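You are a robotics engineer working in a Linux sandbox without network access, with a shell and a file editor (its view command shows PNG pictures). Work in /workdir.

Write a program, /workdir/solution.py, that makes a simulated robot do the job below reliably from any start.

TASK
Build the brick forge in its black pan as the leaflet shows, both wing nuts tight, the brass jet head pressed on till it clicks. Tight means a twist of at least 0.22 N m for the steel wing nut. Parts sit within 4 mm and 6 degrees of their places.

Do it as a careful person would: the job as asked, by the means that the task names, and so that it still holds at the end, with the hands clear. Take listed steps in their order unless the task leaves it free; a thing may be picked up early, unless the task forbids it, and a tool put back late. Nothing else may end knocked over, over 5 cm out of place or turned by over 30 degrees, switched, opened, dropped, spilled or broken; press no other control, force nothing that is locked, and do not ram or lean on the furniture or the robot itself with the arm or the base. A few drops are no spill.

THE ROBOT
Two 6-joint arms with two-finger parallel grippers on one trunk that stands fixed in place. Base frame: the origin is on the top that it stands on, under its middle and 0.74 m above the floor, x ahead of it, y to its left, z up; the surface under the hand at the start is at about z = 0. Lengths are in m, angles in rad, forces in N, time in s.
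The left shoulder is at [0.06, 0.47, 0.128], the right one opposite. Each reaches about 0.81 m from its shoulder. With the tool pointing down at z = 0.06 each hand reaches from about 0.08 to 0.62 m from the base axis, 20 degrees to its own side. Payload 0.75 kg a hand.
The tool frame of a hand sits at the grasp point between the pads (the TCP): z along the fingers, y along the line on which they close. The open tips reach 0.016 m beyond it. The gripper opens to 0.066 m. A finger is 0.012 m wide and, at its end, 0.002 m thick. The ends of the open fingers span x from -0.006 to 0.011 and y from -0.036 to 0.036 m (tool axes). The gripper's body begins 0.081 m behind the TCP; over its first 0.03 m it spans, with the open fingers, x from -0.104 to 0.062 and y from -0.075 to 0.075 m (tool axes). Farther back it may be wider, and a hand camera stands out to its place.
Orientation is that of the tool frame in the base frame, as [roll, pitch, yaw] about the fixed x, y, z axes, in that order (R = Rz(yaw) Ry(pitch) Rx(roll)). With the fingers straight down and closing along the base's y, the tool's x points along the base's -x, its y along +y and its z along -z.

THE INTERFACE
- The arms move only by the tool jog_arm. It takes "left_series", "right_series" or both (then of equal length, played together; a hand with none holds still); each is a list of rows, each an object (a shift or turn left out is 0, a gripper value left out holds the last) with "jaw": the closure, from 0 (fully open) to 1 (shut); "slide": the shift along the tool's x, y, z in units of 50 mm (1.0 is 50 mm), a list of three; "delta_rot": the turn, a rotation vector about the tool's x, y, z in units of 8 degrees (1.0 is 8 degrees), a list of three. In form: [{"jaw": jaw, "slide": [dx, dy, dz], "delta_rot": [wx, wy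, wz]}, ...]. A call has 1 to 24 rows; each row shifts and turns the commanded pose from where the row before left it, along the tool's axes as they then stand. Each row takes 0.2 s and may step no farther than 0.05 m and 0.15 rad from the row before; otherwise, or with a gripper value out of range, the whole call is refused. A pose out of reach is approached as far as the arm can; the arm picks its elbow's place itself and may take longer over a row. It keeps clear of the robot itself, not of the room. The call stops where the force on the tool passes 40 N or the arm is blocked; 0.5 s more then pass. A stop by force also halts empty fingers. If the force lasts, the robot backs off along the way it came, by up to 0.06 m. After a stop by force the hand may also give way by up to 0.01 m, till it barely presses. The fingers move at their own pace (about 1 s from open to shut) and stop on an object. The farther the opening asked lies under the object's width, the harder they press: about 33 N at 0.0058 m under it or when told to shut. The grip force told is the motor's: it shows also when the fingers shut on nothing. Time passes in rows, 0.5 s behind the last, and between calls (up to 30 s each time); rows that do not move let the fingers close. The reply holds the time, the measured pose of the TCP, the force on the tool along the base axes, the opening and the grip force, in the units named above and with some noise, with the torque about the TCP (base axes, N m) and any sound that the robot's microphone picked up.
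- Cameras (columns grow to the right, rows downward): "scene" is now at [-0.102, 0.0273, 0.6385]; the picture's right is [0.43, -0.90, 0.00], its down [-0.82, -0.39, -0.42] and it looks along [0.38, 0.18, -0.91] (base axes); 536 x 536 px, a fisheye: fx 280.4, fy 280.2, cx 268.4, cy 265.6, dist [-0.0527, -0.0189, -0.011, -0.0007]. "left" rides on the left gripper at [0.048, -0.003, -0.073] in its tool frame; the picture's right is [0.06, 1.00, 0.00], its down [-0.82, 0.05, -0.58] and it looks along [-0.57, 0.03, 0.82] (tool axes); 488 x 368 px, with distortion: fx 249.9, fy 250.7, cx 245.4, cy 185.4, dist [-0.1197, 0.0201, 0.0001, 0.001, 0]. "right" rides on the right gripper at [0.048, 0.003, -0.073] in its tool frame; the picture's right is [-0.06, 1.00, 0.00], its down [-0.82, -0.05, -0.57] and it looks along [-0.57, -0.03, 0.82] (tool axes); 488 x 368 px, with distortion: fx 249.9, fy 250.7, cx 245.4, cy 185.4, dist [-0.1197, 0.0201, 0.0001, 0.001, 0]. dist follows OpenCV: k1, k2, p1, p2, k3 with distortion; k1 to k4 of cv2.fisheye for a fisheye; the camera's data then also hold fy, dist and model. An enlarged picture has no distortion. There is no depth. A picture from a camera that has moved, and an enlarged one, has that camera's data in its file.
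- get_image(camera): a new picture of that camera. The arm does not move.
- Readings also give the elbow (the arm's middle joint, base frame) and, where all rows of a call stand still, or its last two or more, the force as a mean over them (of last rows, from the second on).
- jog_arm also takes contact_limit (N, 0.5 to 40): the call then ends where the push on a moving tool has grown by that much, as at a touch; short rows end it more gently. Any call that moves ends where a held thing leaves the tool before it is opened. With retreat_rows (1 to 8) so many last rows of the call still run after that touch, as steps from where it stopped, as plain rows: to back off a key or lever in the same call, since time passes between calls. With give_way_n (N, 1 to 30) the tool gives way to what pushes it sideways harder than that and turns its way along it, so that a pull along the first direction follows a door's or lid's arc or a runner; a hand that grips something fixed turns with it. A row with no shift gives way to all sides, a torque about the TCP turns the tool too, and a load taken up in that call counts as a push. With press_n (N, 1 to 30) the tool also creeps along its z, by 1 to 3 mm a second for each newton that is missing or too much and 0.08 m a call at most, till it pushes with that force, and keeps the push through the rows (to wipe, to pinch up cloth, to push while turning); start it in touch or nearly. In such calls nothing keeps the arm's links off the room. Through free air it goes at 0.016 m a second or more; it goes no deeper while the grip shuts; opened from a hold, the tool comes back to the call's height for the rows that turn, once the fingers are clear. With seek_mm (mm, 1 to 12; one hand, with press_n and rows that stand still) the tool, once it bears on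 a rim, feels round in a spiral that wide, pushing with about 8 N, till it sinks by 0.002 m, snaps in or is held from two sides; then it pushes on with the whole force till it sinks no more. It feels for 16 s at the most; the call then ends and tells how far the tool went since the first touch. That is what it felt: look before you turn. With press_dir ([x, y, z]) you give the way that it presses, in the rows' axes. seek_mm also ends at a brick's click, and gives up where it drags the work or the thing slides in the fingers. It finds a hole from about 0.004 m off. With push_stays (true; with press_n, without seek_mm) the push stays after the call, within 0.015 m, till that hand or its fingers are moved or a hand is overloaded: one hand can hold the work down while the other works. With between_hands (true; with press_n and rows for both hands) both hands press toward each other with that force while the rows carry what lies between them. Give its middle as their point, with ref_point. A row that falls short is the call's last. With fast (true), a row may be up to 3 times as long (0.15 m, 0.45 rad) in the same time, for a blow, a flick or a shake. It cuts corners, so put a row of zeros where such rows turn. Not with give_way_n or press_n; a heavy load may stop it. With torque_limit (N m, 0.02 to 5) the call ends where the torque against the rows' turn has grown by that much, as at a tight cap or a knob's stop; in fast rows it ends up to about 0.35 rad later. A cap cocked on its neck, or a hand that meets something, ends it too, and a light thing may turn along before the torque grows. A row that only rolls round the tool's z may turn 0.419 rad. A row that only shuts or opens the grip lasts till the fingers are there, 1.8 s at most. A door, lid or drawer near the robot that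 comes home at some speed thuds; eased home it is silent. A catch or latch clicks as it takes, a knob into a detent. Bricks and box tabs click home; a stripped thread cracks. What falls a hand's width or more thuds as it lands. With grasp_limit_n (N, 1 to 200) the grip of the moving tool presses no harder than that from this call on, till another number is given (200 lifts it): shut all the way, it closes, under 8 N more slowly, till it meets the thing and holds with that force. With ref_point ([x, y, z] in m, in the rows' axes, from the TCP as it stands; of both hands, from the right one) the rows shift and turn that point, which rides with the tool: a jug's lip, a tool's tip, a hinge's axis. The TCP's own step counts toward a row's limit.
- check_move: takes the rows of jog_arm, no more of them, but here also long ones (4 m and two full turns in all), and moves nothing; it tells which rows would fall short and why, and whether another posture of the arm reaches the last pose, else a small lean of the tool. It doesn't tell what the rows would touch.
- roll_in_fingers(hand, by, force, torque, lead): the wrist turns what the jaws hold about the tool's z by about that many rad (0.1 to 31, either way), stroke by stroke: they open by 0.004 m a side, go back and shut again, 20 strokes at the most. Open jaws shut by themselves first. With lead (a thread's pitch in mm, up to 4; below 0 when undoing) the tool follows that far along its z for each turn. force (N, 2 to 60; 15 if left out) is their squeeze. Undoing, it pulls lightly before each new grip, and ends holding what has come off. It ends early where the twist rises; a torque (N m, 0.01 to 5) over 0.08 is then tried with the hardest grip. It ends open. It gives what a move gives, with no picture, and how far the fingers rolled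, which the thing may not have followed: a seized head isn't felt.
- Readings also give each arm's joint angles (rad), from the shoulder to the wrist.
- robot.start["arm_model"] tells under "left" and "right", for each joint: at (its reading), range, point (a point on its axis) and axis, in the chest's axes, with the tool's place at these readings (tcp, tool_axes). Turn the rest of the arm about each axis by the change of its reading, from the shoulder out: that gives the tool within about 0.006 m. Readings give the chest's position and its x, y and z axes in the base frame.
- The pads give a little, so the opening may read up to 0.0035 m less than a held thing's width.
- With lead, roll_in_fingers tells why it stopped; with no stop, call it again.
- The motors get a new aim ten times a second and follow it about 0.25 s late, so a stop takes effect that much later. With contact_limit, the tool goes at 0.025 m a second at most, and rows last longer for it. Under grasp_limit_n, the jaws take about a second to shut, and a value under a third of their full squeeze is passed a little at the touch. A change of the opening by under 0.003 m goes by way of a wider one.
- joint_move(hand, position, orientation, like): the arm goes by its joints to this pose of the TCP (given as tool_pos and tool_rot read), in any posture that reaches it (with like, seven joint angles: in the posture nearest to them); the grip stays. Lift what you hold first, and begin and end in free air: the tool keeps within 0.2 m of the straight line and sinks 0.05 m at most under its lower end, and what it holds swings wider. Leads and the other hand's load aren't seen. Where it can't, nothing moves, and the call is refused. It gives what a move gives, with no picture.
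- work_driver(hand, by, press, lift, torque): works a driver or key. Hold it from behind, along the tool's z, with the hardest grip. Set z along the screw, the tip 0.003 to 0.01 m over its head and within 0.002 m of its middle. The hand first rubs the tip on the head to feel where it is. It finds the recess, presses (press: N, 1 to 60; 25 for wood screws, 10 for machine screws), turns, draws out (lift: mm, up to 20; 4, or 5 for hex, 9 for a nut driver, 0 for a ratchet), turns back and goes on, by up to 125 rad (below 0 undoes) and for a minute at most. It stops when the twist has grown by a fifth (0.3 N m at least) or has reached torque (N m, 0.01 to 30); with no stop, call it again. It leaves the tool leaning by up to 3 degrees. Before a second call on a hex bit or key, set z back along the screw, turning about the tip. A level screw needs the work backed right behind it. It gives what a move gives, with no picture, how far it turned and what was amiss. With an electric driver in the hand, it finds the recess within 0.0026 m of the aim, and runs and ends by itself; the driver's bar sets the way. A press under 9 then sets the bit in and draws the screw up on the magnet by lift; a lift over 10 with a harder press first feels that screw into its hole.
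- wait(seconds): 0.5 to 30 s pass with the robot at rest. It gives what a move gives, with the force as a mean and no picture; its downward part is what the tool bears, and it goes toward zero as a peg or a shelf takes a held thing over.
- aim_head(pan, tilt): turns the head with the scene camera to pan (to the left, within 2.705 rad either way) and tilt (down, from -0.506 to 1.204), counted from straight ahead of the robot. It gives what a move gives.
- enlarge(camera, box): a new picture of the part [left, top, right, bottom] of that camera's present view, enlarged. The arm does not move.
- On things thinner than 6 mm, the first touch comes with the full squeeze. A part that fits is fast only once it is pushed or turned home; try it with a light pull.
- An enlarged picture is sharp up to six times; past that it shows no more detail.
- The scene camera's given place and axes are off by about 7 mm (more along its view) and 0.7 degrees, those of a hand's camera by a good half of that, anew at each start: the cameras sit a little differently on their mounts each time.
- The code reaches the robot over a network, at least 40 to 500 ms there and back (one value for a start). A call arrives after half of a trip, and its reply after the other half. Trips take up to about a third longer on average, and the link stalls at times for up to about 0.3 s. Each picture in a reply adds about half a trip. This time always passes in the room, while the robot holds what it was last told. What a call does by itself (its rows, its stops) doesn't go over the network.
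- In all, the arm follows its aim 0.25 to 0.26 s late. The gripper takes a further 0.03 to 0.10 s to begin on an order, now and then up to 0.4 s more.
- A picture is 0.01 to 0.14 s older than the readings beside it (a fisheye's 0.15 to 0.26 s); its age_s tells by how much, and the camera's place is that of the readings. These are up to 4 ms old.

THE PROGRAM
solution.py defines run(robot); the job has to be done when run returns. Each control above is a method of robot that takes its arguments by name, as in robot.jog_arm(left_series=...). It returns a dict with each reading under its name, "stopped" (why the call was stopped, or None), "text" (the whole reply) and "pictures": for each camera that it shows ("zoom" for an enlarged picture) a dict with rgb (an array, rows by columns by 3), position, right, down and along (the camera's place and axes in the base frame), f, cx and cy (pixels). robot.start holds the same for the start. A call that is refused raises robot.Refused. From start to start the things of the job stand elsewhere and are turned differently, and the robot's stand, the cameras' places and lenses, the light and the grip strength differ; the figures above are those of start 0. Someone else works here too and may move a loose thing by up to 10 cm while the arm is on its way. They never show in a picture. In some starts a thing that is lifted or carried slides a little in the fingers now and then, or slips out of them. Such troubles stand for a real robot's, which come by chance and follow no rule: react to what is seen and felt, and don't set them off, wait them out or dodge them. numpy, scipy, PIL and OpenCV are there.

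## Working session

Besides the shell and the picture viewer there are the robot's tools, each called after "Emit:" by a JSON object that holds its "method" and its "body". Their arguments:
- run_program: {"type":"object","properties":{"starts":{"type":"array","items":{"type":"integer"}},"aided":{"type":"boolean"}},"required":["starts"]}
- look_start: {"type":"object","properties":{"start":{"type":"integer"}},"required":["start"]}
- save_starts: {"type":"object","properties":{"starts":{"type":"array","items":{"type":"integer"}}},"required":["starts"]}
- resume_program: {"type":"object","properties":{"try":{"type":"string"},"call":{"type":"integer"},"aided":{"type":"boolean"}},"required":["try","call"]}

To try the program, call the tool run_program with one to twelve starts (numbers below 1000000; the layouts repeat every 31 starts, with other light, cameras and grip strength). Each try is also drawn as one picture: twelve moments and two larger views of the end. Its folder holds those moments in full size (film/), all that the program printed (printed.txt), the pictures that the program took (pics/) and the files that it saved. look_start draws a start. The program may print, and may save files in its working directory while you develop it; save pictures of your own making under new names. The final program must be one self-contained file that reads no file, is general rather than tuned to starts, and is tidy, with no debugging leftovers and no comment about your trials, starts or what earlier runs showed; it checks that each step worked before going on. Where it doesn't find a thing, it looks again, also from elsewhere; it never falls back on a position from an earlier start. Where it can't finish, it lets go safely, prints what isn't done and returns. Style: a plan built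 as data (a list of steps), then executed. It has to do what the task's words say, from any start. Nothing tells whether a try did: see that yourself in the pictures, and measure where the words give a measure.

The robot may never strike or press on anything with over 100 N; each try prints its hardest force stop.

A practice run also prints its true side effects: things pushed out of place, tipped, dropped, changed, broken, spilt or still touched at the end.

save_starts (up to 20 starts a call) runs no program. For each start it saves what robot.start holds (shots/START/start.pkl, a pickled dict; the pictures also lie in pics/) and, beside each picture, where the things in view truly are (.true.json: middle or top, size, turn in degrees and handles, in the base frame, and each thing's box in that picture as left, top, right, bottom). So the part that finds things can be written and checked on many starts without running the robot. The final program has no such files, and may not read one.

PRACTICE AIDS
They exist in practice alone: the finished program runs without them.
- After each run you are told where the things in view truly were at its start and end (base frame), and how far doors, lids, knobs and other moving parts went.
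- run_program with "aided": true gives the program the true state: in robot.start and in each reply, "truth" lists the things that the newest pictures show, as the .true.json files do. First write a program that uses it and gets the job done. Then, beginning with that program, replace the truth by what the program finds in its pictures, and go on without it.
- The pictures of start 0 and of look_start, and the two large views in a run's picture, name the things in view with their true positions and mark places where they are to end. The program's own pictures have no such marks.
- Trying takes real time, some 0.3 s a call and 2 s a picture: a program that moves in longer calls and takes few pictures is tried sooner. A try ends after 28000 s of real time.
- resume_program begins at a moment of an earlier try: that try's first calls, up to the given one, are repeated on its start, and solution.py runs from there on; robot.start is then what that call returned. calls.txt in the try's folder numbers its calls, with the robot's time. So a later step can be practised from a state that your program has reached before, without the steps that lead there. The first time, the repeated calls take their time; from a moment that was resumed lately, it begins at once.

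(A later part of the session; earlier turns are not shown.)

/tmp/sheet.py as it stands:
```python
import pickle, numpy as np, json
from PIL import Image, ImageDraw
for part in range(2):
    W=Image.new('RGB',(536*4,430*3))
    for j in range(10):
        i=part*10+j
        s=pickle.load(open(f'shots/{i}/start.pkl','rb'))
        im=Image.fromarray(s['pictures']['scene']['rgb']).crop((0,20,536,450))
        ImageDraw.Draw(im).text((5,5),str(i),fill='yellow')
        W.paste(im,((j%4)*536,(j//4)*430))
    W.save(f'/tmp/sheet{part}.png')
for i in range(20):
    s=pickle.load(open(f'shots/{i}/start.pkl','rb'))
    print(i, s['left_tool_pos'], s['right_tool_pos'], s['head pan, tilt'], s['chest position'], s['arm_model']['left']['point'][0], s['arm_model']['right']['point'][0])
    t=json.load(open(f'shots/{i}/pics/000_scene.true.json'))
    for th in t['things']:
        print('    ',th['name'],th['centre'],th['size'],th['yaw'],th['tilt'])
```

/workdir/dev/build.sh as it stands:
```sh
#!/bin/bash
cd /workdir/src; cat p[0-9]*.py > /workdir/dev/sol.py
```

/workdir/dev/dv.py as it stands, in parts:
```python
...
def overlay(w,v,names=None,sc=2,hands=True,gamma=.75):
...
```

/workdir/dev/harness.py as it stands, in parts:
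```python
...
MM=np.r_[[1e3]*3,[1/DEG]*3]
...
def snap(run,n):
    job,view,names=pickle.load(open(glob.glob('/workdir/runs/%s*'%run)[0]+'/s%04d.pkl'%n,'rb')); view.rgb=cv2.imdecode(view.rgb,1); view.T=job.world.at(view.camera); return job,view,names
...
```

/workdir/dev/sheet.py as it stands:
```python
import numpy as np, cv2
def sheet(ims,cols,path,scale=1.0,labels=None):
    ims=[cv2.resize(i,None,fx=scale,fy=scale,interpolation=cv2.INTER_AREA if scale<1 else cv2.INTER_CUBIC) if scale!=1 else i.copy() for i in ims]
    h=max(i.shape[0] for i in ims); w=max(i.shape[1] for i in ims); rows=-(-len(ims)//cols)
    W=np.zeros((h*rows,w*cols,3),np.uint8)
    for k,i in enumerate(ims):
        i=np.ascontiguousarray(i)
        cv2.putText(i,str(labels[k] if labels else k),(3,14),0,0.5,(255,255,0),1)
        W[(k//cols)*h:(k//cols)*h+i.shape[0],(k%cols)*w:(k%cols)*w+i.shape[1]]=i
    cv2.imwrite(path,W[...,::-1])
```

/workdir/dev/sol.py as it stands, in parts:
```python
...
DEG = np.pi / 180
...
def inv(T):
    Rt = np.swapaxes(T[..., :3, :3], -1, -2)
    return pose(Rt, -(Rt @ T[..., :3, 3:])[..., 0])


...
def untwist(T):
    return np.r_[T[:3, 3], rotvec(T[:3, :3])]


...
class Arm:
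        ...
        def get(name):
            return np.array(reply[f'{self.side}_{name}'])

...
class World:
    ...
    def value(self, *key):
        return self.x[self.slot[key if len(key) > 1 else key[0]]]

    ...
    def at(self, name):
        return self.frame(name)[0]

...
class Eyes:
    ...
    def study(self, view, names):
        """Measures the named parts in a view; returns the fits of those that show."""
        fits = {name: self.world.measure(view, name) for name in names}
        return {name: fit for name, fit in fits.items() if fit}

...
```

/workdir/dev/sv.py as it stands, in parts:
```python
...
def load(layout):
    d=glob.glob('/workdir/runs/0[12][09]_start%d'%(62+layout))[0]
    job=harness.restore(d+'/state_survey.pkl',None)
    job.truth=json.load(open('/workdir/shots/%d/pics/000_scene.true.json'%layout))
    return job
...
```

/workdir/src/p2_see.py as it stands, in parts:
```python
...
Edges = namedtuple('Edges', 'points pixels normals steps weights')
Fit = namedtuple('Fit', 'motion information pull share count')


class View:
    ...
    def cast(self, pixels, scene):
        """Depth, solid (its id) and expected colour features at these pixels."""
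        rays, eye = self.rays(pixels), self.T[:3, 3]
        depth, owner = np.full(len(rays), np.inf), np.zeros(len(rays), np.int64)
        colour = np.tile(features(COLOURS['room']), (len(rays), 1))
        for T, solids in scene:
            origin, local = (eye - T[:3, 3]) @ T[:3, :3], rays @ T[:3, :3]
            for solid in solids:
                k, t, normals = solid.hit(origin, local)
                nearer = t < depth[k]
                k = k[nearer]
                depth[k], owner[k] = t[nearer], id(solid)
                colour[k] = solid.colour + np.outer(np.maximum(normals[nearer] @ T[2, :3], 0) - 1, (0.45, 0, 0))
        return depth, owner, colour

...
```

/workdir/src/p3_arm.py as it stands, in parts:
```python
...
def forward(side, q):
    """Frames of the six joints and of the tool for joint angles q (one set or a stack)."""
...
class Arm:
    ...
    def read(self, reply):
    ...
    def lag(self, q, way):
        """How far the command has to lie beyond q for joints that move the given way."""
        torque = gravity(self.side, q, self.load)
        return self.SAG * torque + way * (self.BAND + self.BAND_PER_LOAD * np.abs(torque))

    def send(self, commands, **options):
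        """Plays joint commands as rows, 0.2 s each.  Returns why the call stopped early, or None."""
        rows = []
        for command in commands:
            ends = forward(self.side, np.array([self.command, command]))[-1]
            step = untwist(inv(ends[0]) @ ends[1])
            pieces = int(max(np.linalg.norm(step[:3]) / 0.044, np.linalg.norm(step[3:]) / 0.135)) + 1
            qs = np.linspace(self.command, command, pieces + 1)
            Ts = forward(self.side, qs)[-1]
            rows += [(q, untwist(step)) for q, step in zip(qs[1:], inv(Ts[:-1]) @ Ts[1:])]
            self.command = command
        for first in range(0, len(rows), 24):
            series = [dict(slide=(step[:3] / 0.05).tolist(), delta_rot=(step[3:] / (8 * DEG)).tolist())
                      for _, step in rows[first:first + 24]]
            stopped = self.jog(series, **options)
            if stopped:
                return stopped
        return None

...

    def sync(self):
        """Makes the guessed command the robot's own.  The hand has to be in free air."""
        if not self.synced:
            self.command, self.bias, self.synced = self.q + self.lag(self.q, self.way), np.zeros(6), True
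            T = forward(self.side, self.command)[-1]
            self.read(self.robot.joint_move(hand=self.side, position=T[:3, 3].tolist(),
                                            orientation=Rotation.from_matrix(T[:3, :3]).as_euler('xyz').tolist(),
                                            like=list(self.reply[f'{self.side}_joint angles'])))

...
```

View /workdir/runs/021_start0/film.png

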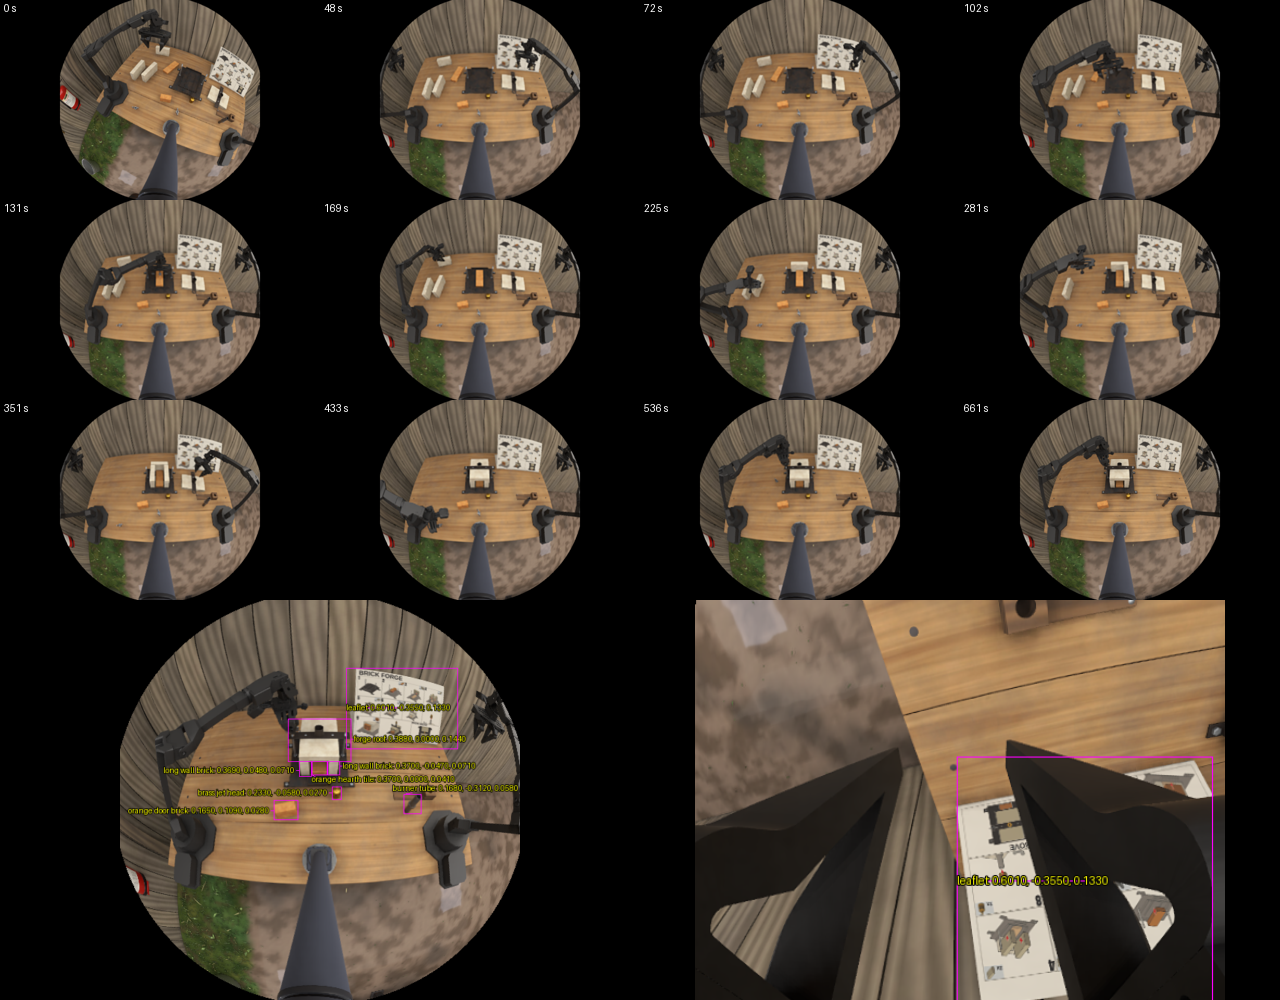

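```bash
cd /workdir && awk -F'[][ ]' '($2>=121 && $2<=172) || ($2>=367 && $2<=400)' runs/021_start0/log.txt | cut -c1-200; cat dev/vs.py; python3 dev/vs.py 021 121 131 132 136 144 156
```

```text
[121 214] look left | pan 0.52/55 [0.9, -0.5, 1.2, -0.1, 0.1, 0.2] | tile 0.95/20 [0.5, -0.3, 1.3, 0.1, 0.1, -0.1] | first wall 0.87/137 [-0.5, 1.0, -0.3, -0.0, 0.2, -0.1]
[122 214] look scene | first wall 0.84/108 
[124 217]   mv left 2 err [-0.4, -0.2, -1.5, 0.3, 0.3, -0.2] F [-0.6, -1.0, 2.3] 
[125 218]   mv left 4 err [0.3, -0.5, -0.6, 0.1, 0.0, -0.1] F [-0.9, -1.2, 1.8] 
[126 220]   mv left 2 err [0.8, -0.6, 0.4, -0.4, -0.2, -0.1] F [-1.0, -0.2, 2.5] 
[127 220]   mv left 1 err [0.1, -0.4, 0.6, -0.3, 0.0, 0.0] F [-1.3, 0.5, 0.9] 
[130 224]   mv left 4 err [0.1, -1.4, 2.6, -0.5, -0.5, -0.3] F [1.5, -0.2, -7.0] 
[131 224] look left | pan 0.48/32 [-0.5, 0.2, -1.1, 0.0, 0.0, -0.0] | first wall 0.56/116 [-5.2, -0.1, 0.6, -0.2, -0.2, -0.2]
[132 224] look scene | first wall 0.56/130 [1.3, -0.6, -0.5, 0.1, 0.0, 0.1]
[134 236]   mv left 41 err [0.6, 0.8, -5.6, 0.3, 0.2, 0.3] F [-3.6, 10.1, -6.4] 
[135 237]   mv left 3 err [-0.2, -2.2, 1.4, -0.2, -0.3, -0.3] F [4.4, -12.2, -2.3] 
[136 237] look left | pan 0.93/94 [-0.9, 1.6, 0.3, -0.0, 0.1, 0.0] | back wall 1.00/19  | first wall 0.51/119 [-2.0, -0.5, -0.0, -0.5, -0.1, -0.0]
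[137 237] look scene | pan 0.71/170  | tile 0.78/58  | first wall 0.52/37 
[138 239]   mv left 1 err [0.0, -0.1, 0.0, -0.1, -0.1, 0.2] F [4.3, -12.2, -2.2] 
[139 240]   mv left 2 err [-0.3, -2.0, 0.4, -0.2, 0.0, -0.2] F [-1.6, 2.9, -2.2] 
[140 241]   mv left 1 err [2.0, 0.9, 1.5, -0.2, 0.0, 0.1] F [-2.2, 4.9, -2.9] 
[141 242]   mv left 1 err [-0.7, 1.0, -1.6, 0.1, 0.1, 0.3] F [-2.6, 9.7, -5.2] 
[142 243]   mv left 1 err [-0.4, -0.8, 1.9, 0.0, 0.0, -0.3] F [0.3, -2.3, -0.2] 
[143 244]   mv left 1 err [-0.7, 0.2, -1.5, 0.1, 0.0, 0.0] F [-4.1, 9.2, -4.8] 
[144 244] look left | pan 0.94/91  | tile 0.38/16  | back wall 1.00/18  | first wall 0.49/119 
[145 244] look scene | pan 0.75/171  | tile 0.79/61  | first wall 0.62/38 
[146 246]   mv left 3 err [1.6, 1.4, 0.1, 0.3, 0.1, 0.2] F [-0.8, 1.7, -2.0] 
[147 247]   mv left 1 err [1.3, 0.0, 0.8, -0.2, -0.1, -0.0] F [-1.5, 4.3, -2.1] 
[148 248]   mv left 1 err [0.4, 1.2, -0.2, 0.1, -0.0, -0.0] F [-2.7, 8.8, -5.0] 
[149 249]   mv left 1 err [-0.6, 1.2, 0.7, 0.0, 0.2, 0.1] F [4.7, -11.9, -2.7] 
[150 249]   mv left 1 err [-0.3, -0.5, -0.5, -0.0, 0.1, 0.2] F [3.8, -11.7, -3.3] 
[151 250]   mv left 1 err [-0.4, -0.5, -0.6, -0.2, 0.1, 0.1] F [3.4, -9.3, -4.4] 
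[152 251]   mv left 1 err [0.6, -0.0, -0.8, -0.1, 0.1, 0.0] F [2.2, -3.2, -5.4] 
[153 252]   mv left 1 err [0.6, 0.0, -1.1, -0.1, 0.1, 0.1] F [3.0, -8.1, -3.7] 
[154 254]   mv left 8 err [-4.5, -0.4, -8.3, 0.8, 0.7, -0.3] F [0.4, -2.7, 6.0] contact
[155 256]   mv left 5 err [-4.4, -0.1, -11.1, 0.7, 1.1, -0.2] F [0.7, -2.3, 9.5] contact
[156 256] look left | pan 0.89/85  | tile 0.34/45  | back wall 0.86/24 [-0.4, 0.4, 1.1, -0.0, 0.1, -0.0] | first wall 0.64/53 [7.4, 0.3, -0.5, 0.2, -5.8, 0.2]
[157 256] look scene | pan 0.74/166  | tile 0.68/47  | first wall 0.78/42 [4.5, -0.7, -0.2, -0.2, 0.1, -0.1]
[158 258]   mv left 3 err [1.7, -0.3, 1.7, 0.5, -0.5, -0.3] F [3.0, -9.1, -3.6] 
[159 259]   mv left 1 err [0.3, -0.8, -0.6, -0.3, 0.1, -0.1] F [-0.2, -1.3, -5.6] 
[160 260]   mv left 1 err [-1.0, 0.6, -1.7, 0.1, 0.2, 0.3] F [2.6, -8.9, -3.8] 
[161 261]   mv left 1 err [-0.5, -0.1, 0.7, -0.1, 0.1, 0.2] F [4.0, -11.7, -2.4] 
[162 261] look left | pan 0.92/73  | first wall 0.57/101 [1.4, 0.3, 0.1, 0.2, -0.0, 0.0]
[163 261] look scene | pan 0.75/158  | tile 0.92/40  | first wall 0.90/27 
[164 263]   mv left 2 err [-0.7, -0.5, -0.6, 0.2, -0.1, -0.2] F [-2.9, 6.6, -3.6] 
[165 264]   mv left 1 err [-0.5, -0.3, 0.4, -0.1, -0.2, 0.1] F [-3.0, 7.9, -4.2] 
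[166 265]   mv left 1 err [0.1, 0.4, -0.0, 0.0, 0.2, 0.0] F [-2.4, 6.4, -3.8] 
[167 267]   mv left 8 err [-0.2, 0.0, -1.2, 0.3, 0.0, 0.0] F [-0.4, -1.1, -0.5] contact
[170 271]   mv left 7 err [-0.8, 1.0, -1.8, 0.5, 0.4, -0.0] F [1.8, -4.2, -2.7] 
[171 271] look left | pan 0.91/146  | tile 0.99/48  | back wall 0.97/56  | first wall 0.82/107 
[172 271] look scene | pan 0.71/128  | back wall 1.00/41 
[172 271] CHECKPOINT 4
[172 271] OFFSET first wall [-1.4, 0.9, -1.9] [-0.3, 0.5, 0.3]
[172 271] STEP stand the left wall
[172 271] PICK second wall left cost 0.6 lean -20 open 0.052 at [0.298, 0.397, -0.0] -3
[367 578] PICK second nut left cost 0.1 lean -0 open 0.039 at [0.502, 0.178, -0.0] 135
[370 588]   mv left 39 err [-0.0, 7.4, 4.9, -0.2, 1.1, 0.2] F [-7.8, 6.3, -2.8] 
[371 590]   mv left 5 err [-9.3, 4.3, -4.3, -0.0, 0.3, 0.4] F [0.7, -0.7, 2.5] 
[372 590] look left | pan 0.55/87 [-0.3, 1.0, 0.2, -0.0, 0.0, -0.0] | second nut 0.94/136 
[373 590] look scene | pan 0.91/75  | second wall 0.64/35  | roof 0.71/96  | second nut 0.87/146 
[375 593]   mv left 3 err [-1.5, 0.4, 2.5, -0.4, -0.2, -0.2] F [8.8, -4.9, -0.1] 
[376 594]   mv left 3 err [-2.0, 2.7, -0.9, -0.1, -0.1, 0.2] F [1.1, -0.4, 2.3] 
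[377 595]   mv left 1 err [-0.4, -0.3, 3.1, 0.2, -0.1, 0.2] F [7.9, -5.0, -0.6] 
[378 596]   mv left 5 err [0.4, 1.3, 0.8, -0.2, -0.3, 0.0] F [-1.2, 1.4, 0.8] 
[379 597]   mv left 1 err [0.4, 1.1, 0.8, 0.1, 0.1, -0.2] F [7.8, -5.1, -1.1] 
[380 598]   mv left 1 err [-0.2, 0.5, 0.6, -0.0, 0.0, -0.2] F [5.4, -3.5, -1.7] 
[382 600] PRINT start the left wing nut: the fingers did not close on the second nut
[385 605]   mv left 5 err [1.9, -2.8, 0.8, -0.2, -0.2, -0.0] F [-0.5, -1.4, -3.2] 
[387 608]   mv left 6 err [5.9, -4.7, 4.8, -0.2, -0.3, -0.2] F [-5.4, 3.6, -2.3] 
[389 617]   mv left 39 err [7.8, 2.5, -1.4, 0.8, -0.1, 0.2] F [2.5, -0.3, 1.7] 
[390 618]   mv left 1 err [2.2, -0.1, 0.3, 0.2, 0.2, -0.4] F [-2.8, 0.2, -3.3] 
[397 618] PICK first nut left cost 0.3 lean -0 open 0.039 at [0.381, 0.18, 0.0] -135
[400 631]   mv left 42 err [-8.7, 10.2, 0.5, -0.5, 1.1, 0.8] F [-4.0, 4.3, -2.2] 
import sys,glob,cv2
sys.path.insert(0,'/workdir/dev')
from sheet import sheet
run=sys.argv[1]; sel=sys.argv[2:]
d=glob.glob('/workdir/runs/%s*'%run)[0]
fs=sorted(glob.glob(d+'/v*.jpg'))
if sel and ':' in sel[0]:
    a,b=sel[0].split(':'); fs=[f for f in fs if int(a or 0)<=int(f[-8:-4])<=int(b or 9999)]
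elif sel: fs=[d+'/v%04d.jpg'%int(s) for s in sel]
cols=min(len(fs),2 if len(fs)<=4 else 3 if len(fs)<=9 else 4)
sheet([cv2.imread(f)[...,::-1] for f in fs],cols,'/tmp/a.png',min(1,1700/cols/1072),[f[-8:-4] for f in fs])
```

View /tmp/a.png

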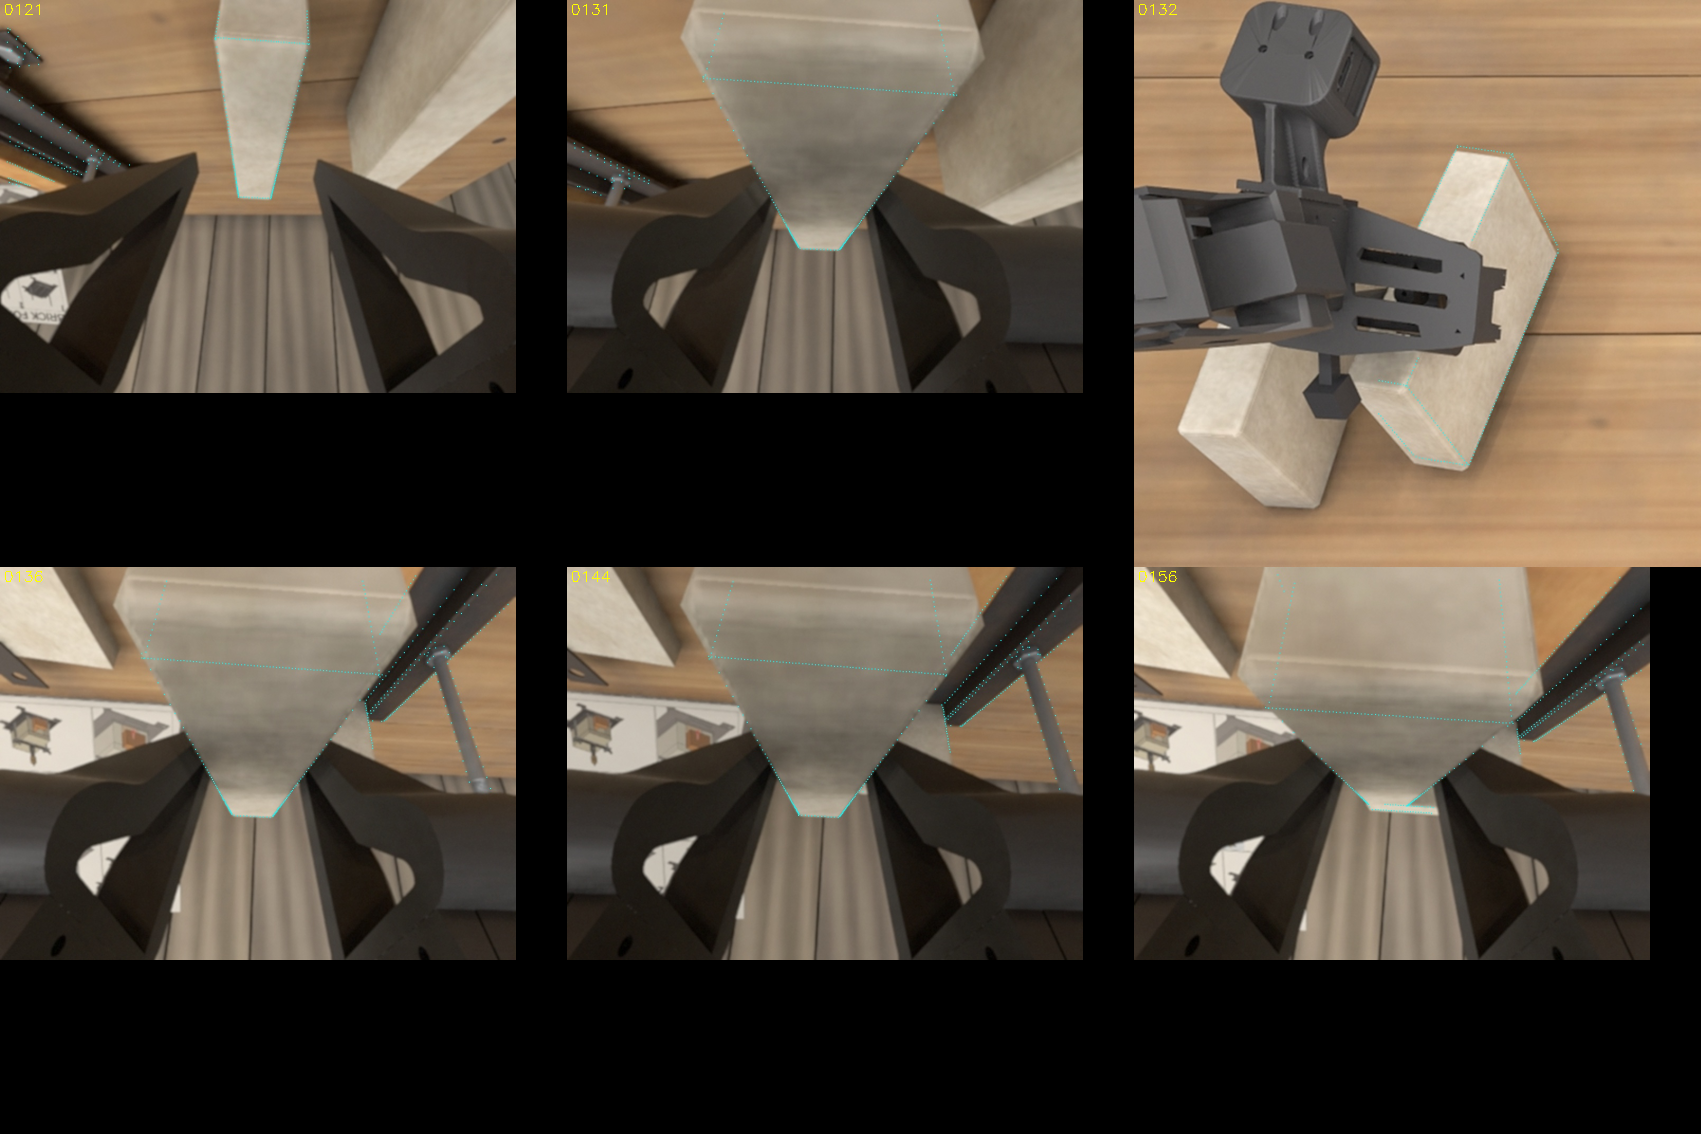

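```bash
cd /workdir && ls runs/021_start0/pics | awk -F_ '$1>=370 && $1<=398' | grep png | tr '\n' ' '; sed -n '371,386p' runs/021_start0/calls.txt | cut -c1-220; python3 - <<'EOF'
import sys; sys.path.insert(0,'/workdir/dev')
from dv import *
recs,moves=pickle.load(open('/workdir/runs/021_start0/recs.pkl','rb'))
for n,name,k,r in recs:
    if 378<=n<=384: print(n,name,r.get('left_opening'),r.get('left_gripper_force'),r.get('heard'),r.get('left_tool_pos'))
print([ (n,r.get('heard')) for n,name,k,r in recs if r.get('heard')])
EOF
```

```text
374_zoom.png 375_zoom.png 381_zoom.png 382_zoom.png 393_zoom.png 394_zoom.png 371 589.7 s jog_arm
372 589.8 s enlarge
373 590.5 s enlarge
374 591.2 s enlarge
375 592.6 s jog_arm
376 593.8 s jog_arm
377 594.7 s jog_arm
378 596.3 s jog_arm
379 597.1 s jog_arm
380 598.0 s jog_arm
381 599.4 s jog_arm
382 600.5 s wait
383 601.6 s wait
384 603.0 s jog_arm
385 604.6 s jog_arm
386 605.7 s wait
378 jog_arm 0.0389 0.0 None [0.4963, 0.1774, 0.0208]
379 jog_arm 0.0389 0.0 None [0.4964, 0.1775, 0.0207]
380 jog_arm 0.0389 0.2 None [0.497, 0.1781, 0.0208]
381 jog_arm 0.0003 25.4 None [0.4981, 0.1795, 0.021]
382 wait 0.0003 25.7 None [0.4981, 0.1795, 0.0212]
383 wait 0.0003 25.4 None [0.4981, 0.1795, 0.0214]
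384 jog_arm 0.0078 0.0 None [0.4986, 0.1799, 0.022]
[]
```

```bash
cd /workdir && python3 - <<'EOF'
import sys; sys.path.insert(0,'/workdir/dev')
from dv import *
d='/workdir/runs/021_start0/'
fs=sorted(glob.glob(d+'pics/*_zoom.png')); print([f[-12:-9] for f in fs][-22:])
sel=[d+'v0372.jpg',d+'v0373.jpg']+fs[-16:-6]
sheet([cv2.imread(f)[...,::-1] if 'pics' in f else cv2.resize(cv2.imread(f)[...,::-1],None,fx=.5,fy=.5) for f in sel],4,'/tmp/a.png',.8,[f[-12:] for f in sel])
EOF
```

```text
['393', '394', '400', '401', '410', '415', '416', '417', '435', '436', '437', '438', '439', '440', '441', '447', '448', '449', '459', '460', '465', '466']
```

View /tmp/a.png

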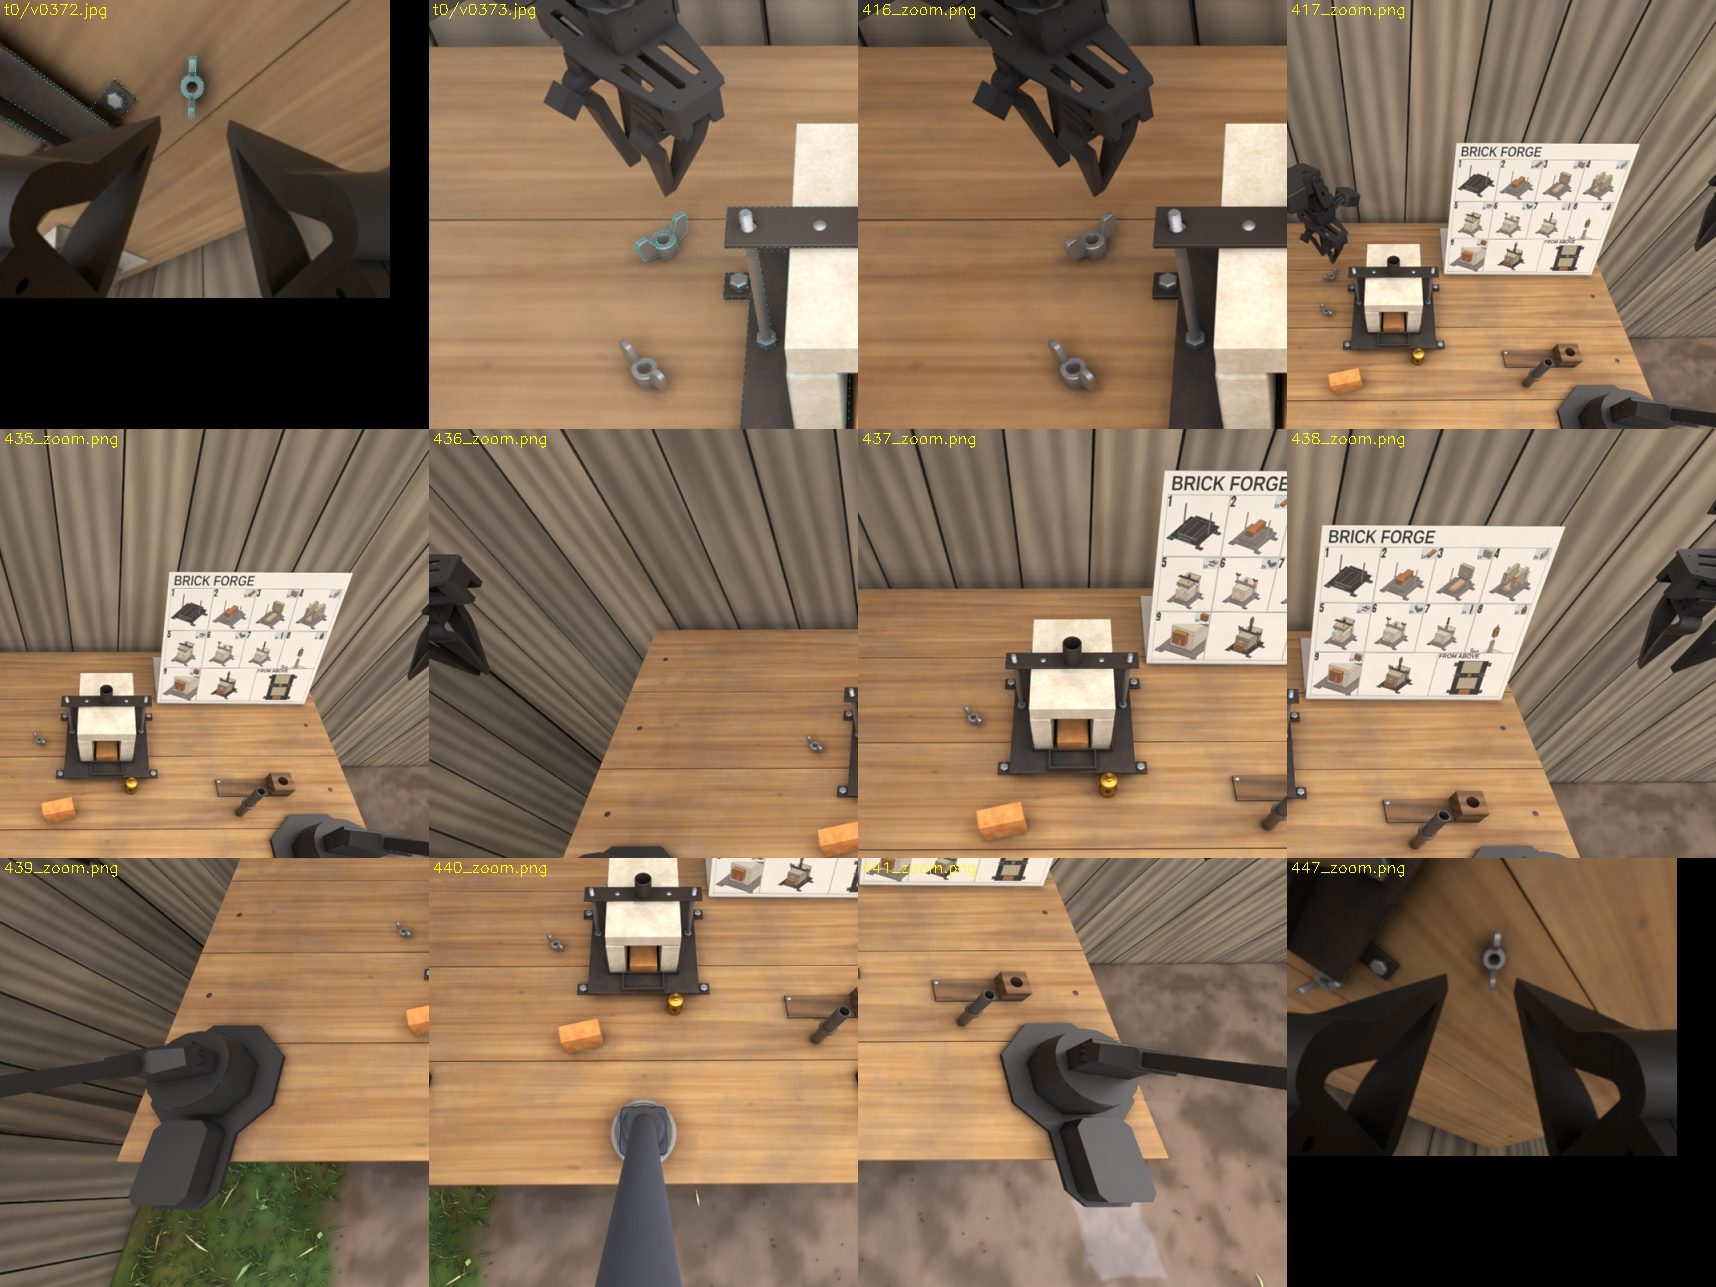

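```bash
cd /workdir && export OMP_NUM_THREADS=1 OPENBLAS_NUM_THREADS=1; python3 - <<'EOF'
import sys; sys.path.insert(0,'/workdir/dev')
from harness import *
for tag in (1,2,3,4,5,6):
    job,n=pickle.load(open('/workdir/runs/021_start0/state_%d.pkl'%tag,'rb')); w=job.world
    print(tag,'pan',untwist(w.at('pan'))*MM,'scene',w.value('scene')*MM)
for nme in w.poses: print(nme,untwist(w.at(nme))*MM,untwist(inv(w.at('pan'))@w.at(nme))*MM)
for s in w.arms: print(s,w.value(s,'offset')/DEG,w.value(s,'flex')/DEG,w.value(s)*MM,w.value(s,'base')*MM,w.value(s,'drift')*MM)
EOF
python3 dev/vs.py 021 71 72 171 288
```

```text
1 pan [395.84   3.13   0.05   0.06  -0.05  -0.01] scene [ 2.24 -6.21 -7.45 -0.71 -0.11  0.21]
2 pan [395.71   2.94   0.36   0.11  -0.1    0.16] scene [ 3.25 -5.55 -6.42 -0.65 -0.17  0.14]
3 pan [395.21   3.     0.47   0.13  -0.07   0.31] scene [ 4.43 -5.53 -6.96 -0.68 -0.23  0.01]
4 pan [394.91   3.48   0.5    0.11  -0.02   0.29] scene [ 3.71 -5.83 -7.33 -0.72 -0.21  0.02]
5 pan [395.13   3.11   0.54   0.13  -0.01   0.35] scene [ 4.89 -6.12 -7.33 -0.73 -0.26 -0.02]
6 pan [393.11   1.65   0.65   0.12   0.01   0.11] scene [ 3.97 -4.84 -8.41 -0.77 -0.13  0.19]
pan [393.11   1.65   0.65   0.12   0.01   0.11] [0. 0. 0. 0. 0. 0.]
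leaflet [ 606.27 -353.48   -0.03    0.03    0.01   -0.8 ] [ 212.44 -355.56    0.08   -0.09    0.01   -0.92]
roof [395.17   0.82 113.91   0.23  -0.97   0.06] [  2.04  -0.6  113.26   0.11  -0.98  -0.05]
first wall [ 377.78  -45.75   27.91    0.55    0.79 -179.65] [ -15.43  -47.31   27.36    0.56    0.61 -179.76]
second wall [376.17  49.56  27.03   0.16   0.06   0.07] [-16.85  48.01  26.28   0.04   0.05  -0.05]
back wall [468.38   2.21  27.56  -0.36  -0.04  89.84] [75.26  0.47 26.92 -0.46  0.05 89.73]
tile [ 377.6     0.86   26.45    0.02    0.43 -179.88] [ -15.52   -0.7    25.79    0.03    0.24 -180.  ]
door [171.63 109.9   -0.01   0.01  -0.01 103.45] [-221.26  108.7    -0.92   -0.08    0.09  103.33]
jet head [239.72 -56.68  -0.    -0.    -0.     0.49] [-153.51  -58.02   -0.55   -0.12   -0.01    0.38]
tube [ 174.81 -310.52   -0.01    0.     -0.01    1.76] [-218.93 -311.73   -0.03   -0.12   -0.01    1.64]
first nut [ 32.82 263.71  -0.    -0.    -0.   109.1 ] [-359.76  262.78   -1.24   -0.09    0.11  108.98]
second nut [123.75   5.84  -0.    -0.    -0.    20.83] [-269.36    4.73   -0.69   -0.12    0.02   20.72]
left [-0.34  0.76 -0.83  1.83 -0.67  2.14] [ 0.   -0.01  0.02 -0.04  0.01  0.  ] [ 1.53 -1.29 -0.61 -0.48 -0.28  0.02] [ 0.27  0.09  0.15  0.   -0.   -0.  ] [ 0.03  0.01 -0.07 -0.03  0.02 -0.02]
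right [-0.46  1.69 -0.79 -0.52  0.73 -1.57] [ 0.   -0.06 -0.03 -0.03 -0.02  0.  ] [ 0.99  2.9   1.84 -0.2   0.42  0.07] [ 0.55  0.38  0.14 -0.    0.    0.  ] [ 0.37  1.02  0.51  0.03 -0.18  0.07]
```

View /tmp/a.png

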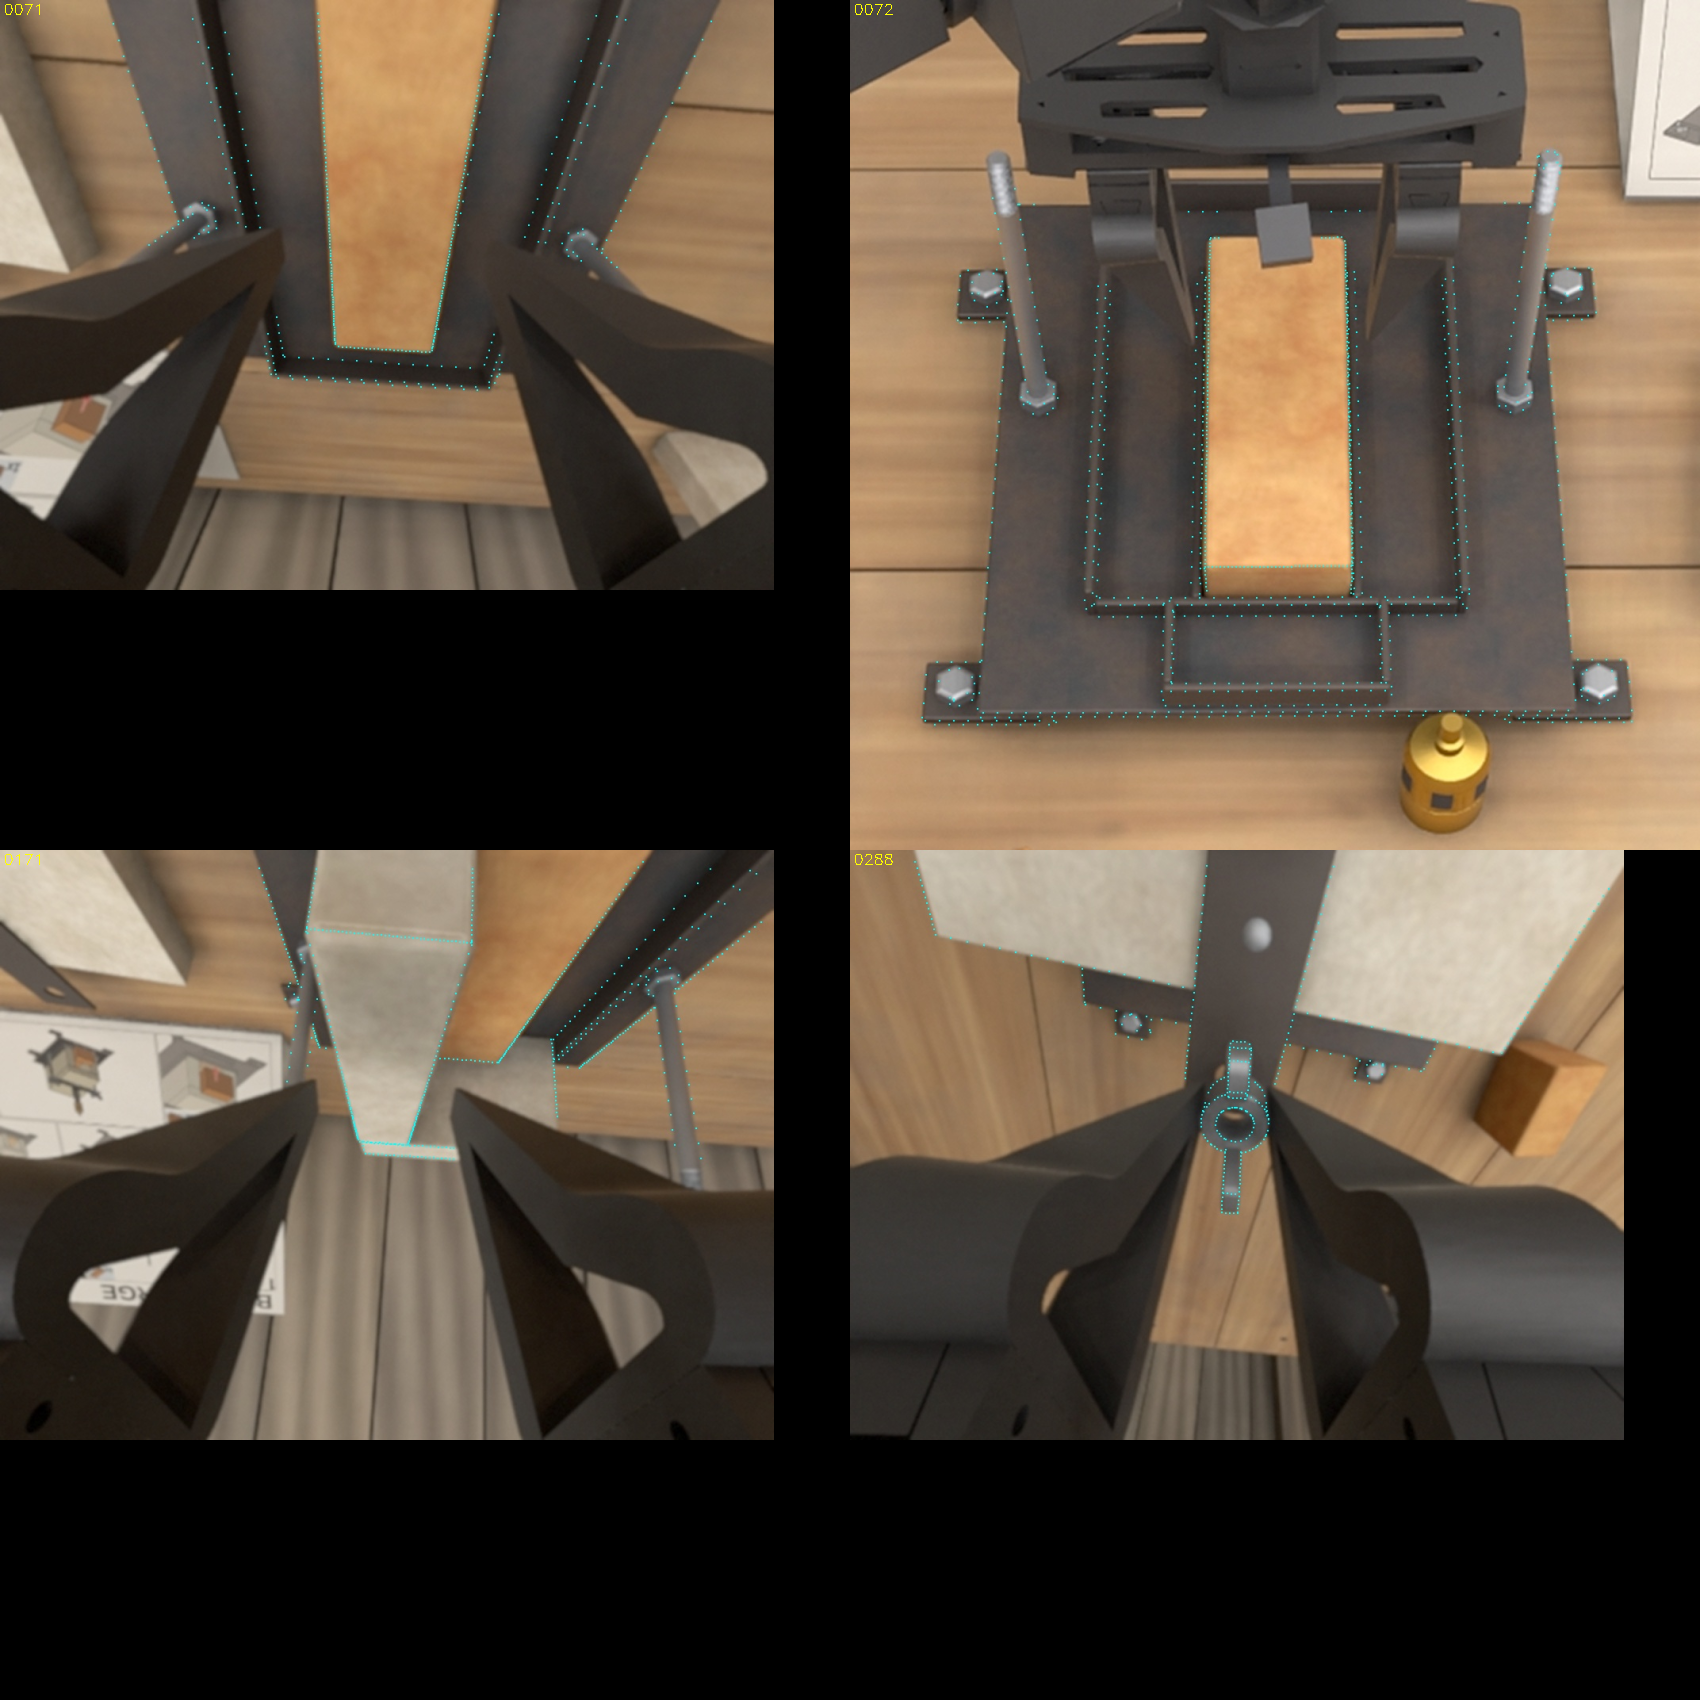

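```bash
cd /workdir && python3 - <<'EOF'
p='src/p2_see.py'; s=open(p).read()
s=s.replace('''                colour[k] = solid.colour + np.outer(np.maximum(normals[nearer] @ T[2, :3], 0) - 1, (0.45, 0, 0))''','''                light = np.where(depth[k] > SHADOW, np.maximum(normals[nearer] @ T[2, :3], 0), 0.3)
                colour[k] = solid.colour + np.outer(light - 1, (0.45, 0, 0))''')
s=s.replace('''Fit = namedtuple('Fit', 'motion information pull share count')
''','''Fit = namedtuple('Fit', 'motion information pull share count')
SHADOW = 0.13       # this near a hand's camera, the hand's shadow makes a top face no brighter than the others
''')
open(p,'w').write(s)
p='src/p3_arm.py'; s=open(p).read()
a=s.index('            rows += [(q, untwist(step))'); b=s.index('    def sync(self)')
s=s[:a]+'''            rows += [dict(slide=(step[:3] / 0.05).tolist(), delta_rot=(step[3:] / (8 * DEG)).tolist())
                     for step in map(untwist, inv(Ts[:-1]) @ Ts[1:])]
            self.command = command
        return self.jog(rows, **options)

    def jog(self, rows, **options):
        """Plays rows.  After a stop, the robot's command can only be guessed."""
        for first in range(0, len(rows), 24):
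            self.read(self.robot.jog_arm(**{f'{self.side}_series': rows[first:first + 24]}, **options))
            stopped = self.reply['stopped'] or ('short of reach' if 'out of reach' in self.reply['text'] else None)
            if stopped:
                self.lose_track()
                return stopped
        return None

    def lose_track(self):
        self.command, self.way, self.bias, self.synced = self.q + self.lag(self.q, 0), np.zeros(6), np.zeros(6), False

'''+s[b:]
s=s.replace('''            qs = np.linspace(self.command, command, pieces + 1)
            Ts = forward(self.side, qs)[-1]
''','''            Ts = forward(self.side, np.linspace(self.command, command, pieces + 1))[-1]
''')
open(p,'w').write(s)
EOF
bash dev/build.sh; cat > dev/re1.py <<'EOF'
"""re-run saved looks with the present code: python3 re1.py RUN n n n"""
from harness import *
ims=[];ts=[]
for n in map(int,sys.argv[2:]):
    job,view,names=snap(sys.argv[1],n); w=job.world
    fits=job.study(view,names); print(n,view.camera,*['| %s %.2f/%d %s'%(k,f.share,f.count,(f.motion*MM).round(1).tolist()) for k,f in fits.items()])
    view.T=w.at(view.camera); ims.append(overlay(w,view,names,hands=False)); ts.append(str(n))
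cols=min(len(ims),2 if len(ims)<=4 else 3 if len(ims)<=9 else 4)
sheet(ims,cols,'/tmp/a.png',min(1,1700/cols/1072),ts)
EOF
cd dev; export OMP_NUM_THREADS=1 OPENBLAS_NUM_THREADS=1; python3 re1.py 021 44 88 131 188 231 282 121 171 114
```

```text
44 left | pan 0.33/9 [0.1, -0.2, 0.4, 0.0, -0.0, -0.0] | tile 0.72/152 [0.6, 0.2, 0.1, -0.3, 0.9, 0.2]
88 left | back wall 0.69/72 [0.8, -0.6, 0.9, -0.6, -0.1, 0.1]
131 left | pan 0.48/32 [-0.4, 0.3, -1.1, 0.0, 0.0, -0.0] | first wall 0.85/72 [0.0, 1.2, 0.7, 0.8, -0.2, -0.3]
188 left | second wall 0.84/125 [-0.1, 0.1, 0.9, 0.1, 0.0, -0.1]
231 right | pan 0.58/33 [-0.3, -0.3, -0.5, 0.0, 0.0, 0.0] | first wall 0.97/22 [0.4, 0.7, 2.3, -0.1, -0.0, -0.0] | roof 0.85/130 [1.9, -1.4, -0.9, -0.9, -0.0, -0.2]
282 left | first nut 0.87/148 [-0.2, -0.0, 1.2, -0.3, 0.5, -0.6]
121 left | pan 0.53/55 [0.9, -0.5, 1.2, -0.1, 0.1, 0.2] | tile 0.95/20 [0.5, -0.3, 1.3, 0.1, 0.1, -0.1] | first wall 0.95/118 [-0.6, 1.0, -0.3, -0.0, 0.2, -0.1]
171 left | pan 0.92/147 [-0.5, -0.1, -0.3, 0.0, 0.1, 0.0] | tile 1.00/48 [-0.0, -0.4, 0.5, -0.0, 0.0, -0.0] | back wall 0.97/56 [-0.1, -0.2, 0.5, -0.2, 0.0, -0.0] | first wall 0.94/81 [0.6, 0.5, -0.4, -0.7, -0.3, 0.3]
114 left | pan 0.93/58 [0.4, -0.1, -0.3, 0.0, -0.1, 0.1] | tile 0.89/75 [0.3, -0.0, 0.5, -0.0, -0.0, -0.0] | back wall 0.92/90 [0.8, -0.5, 1.5, -0.2, 0.9, -0.3]
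```

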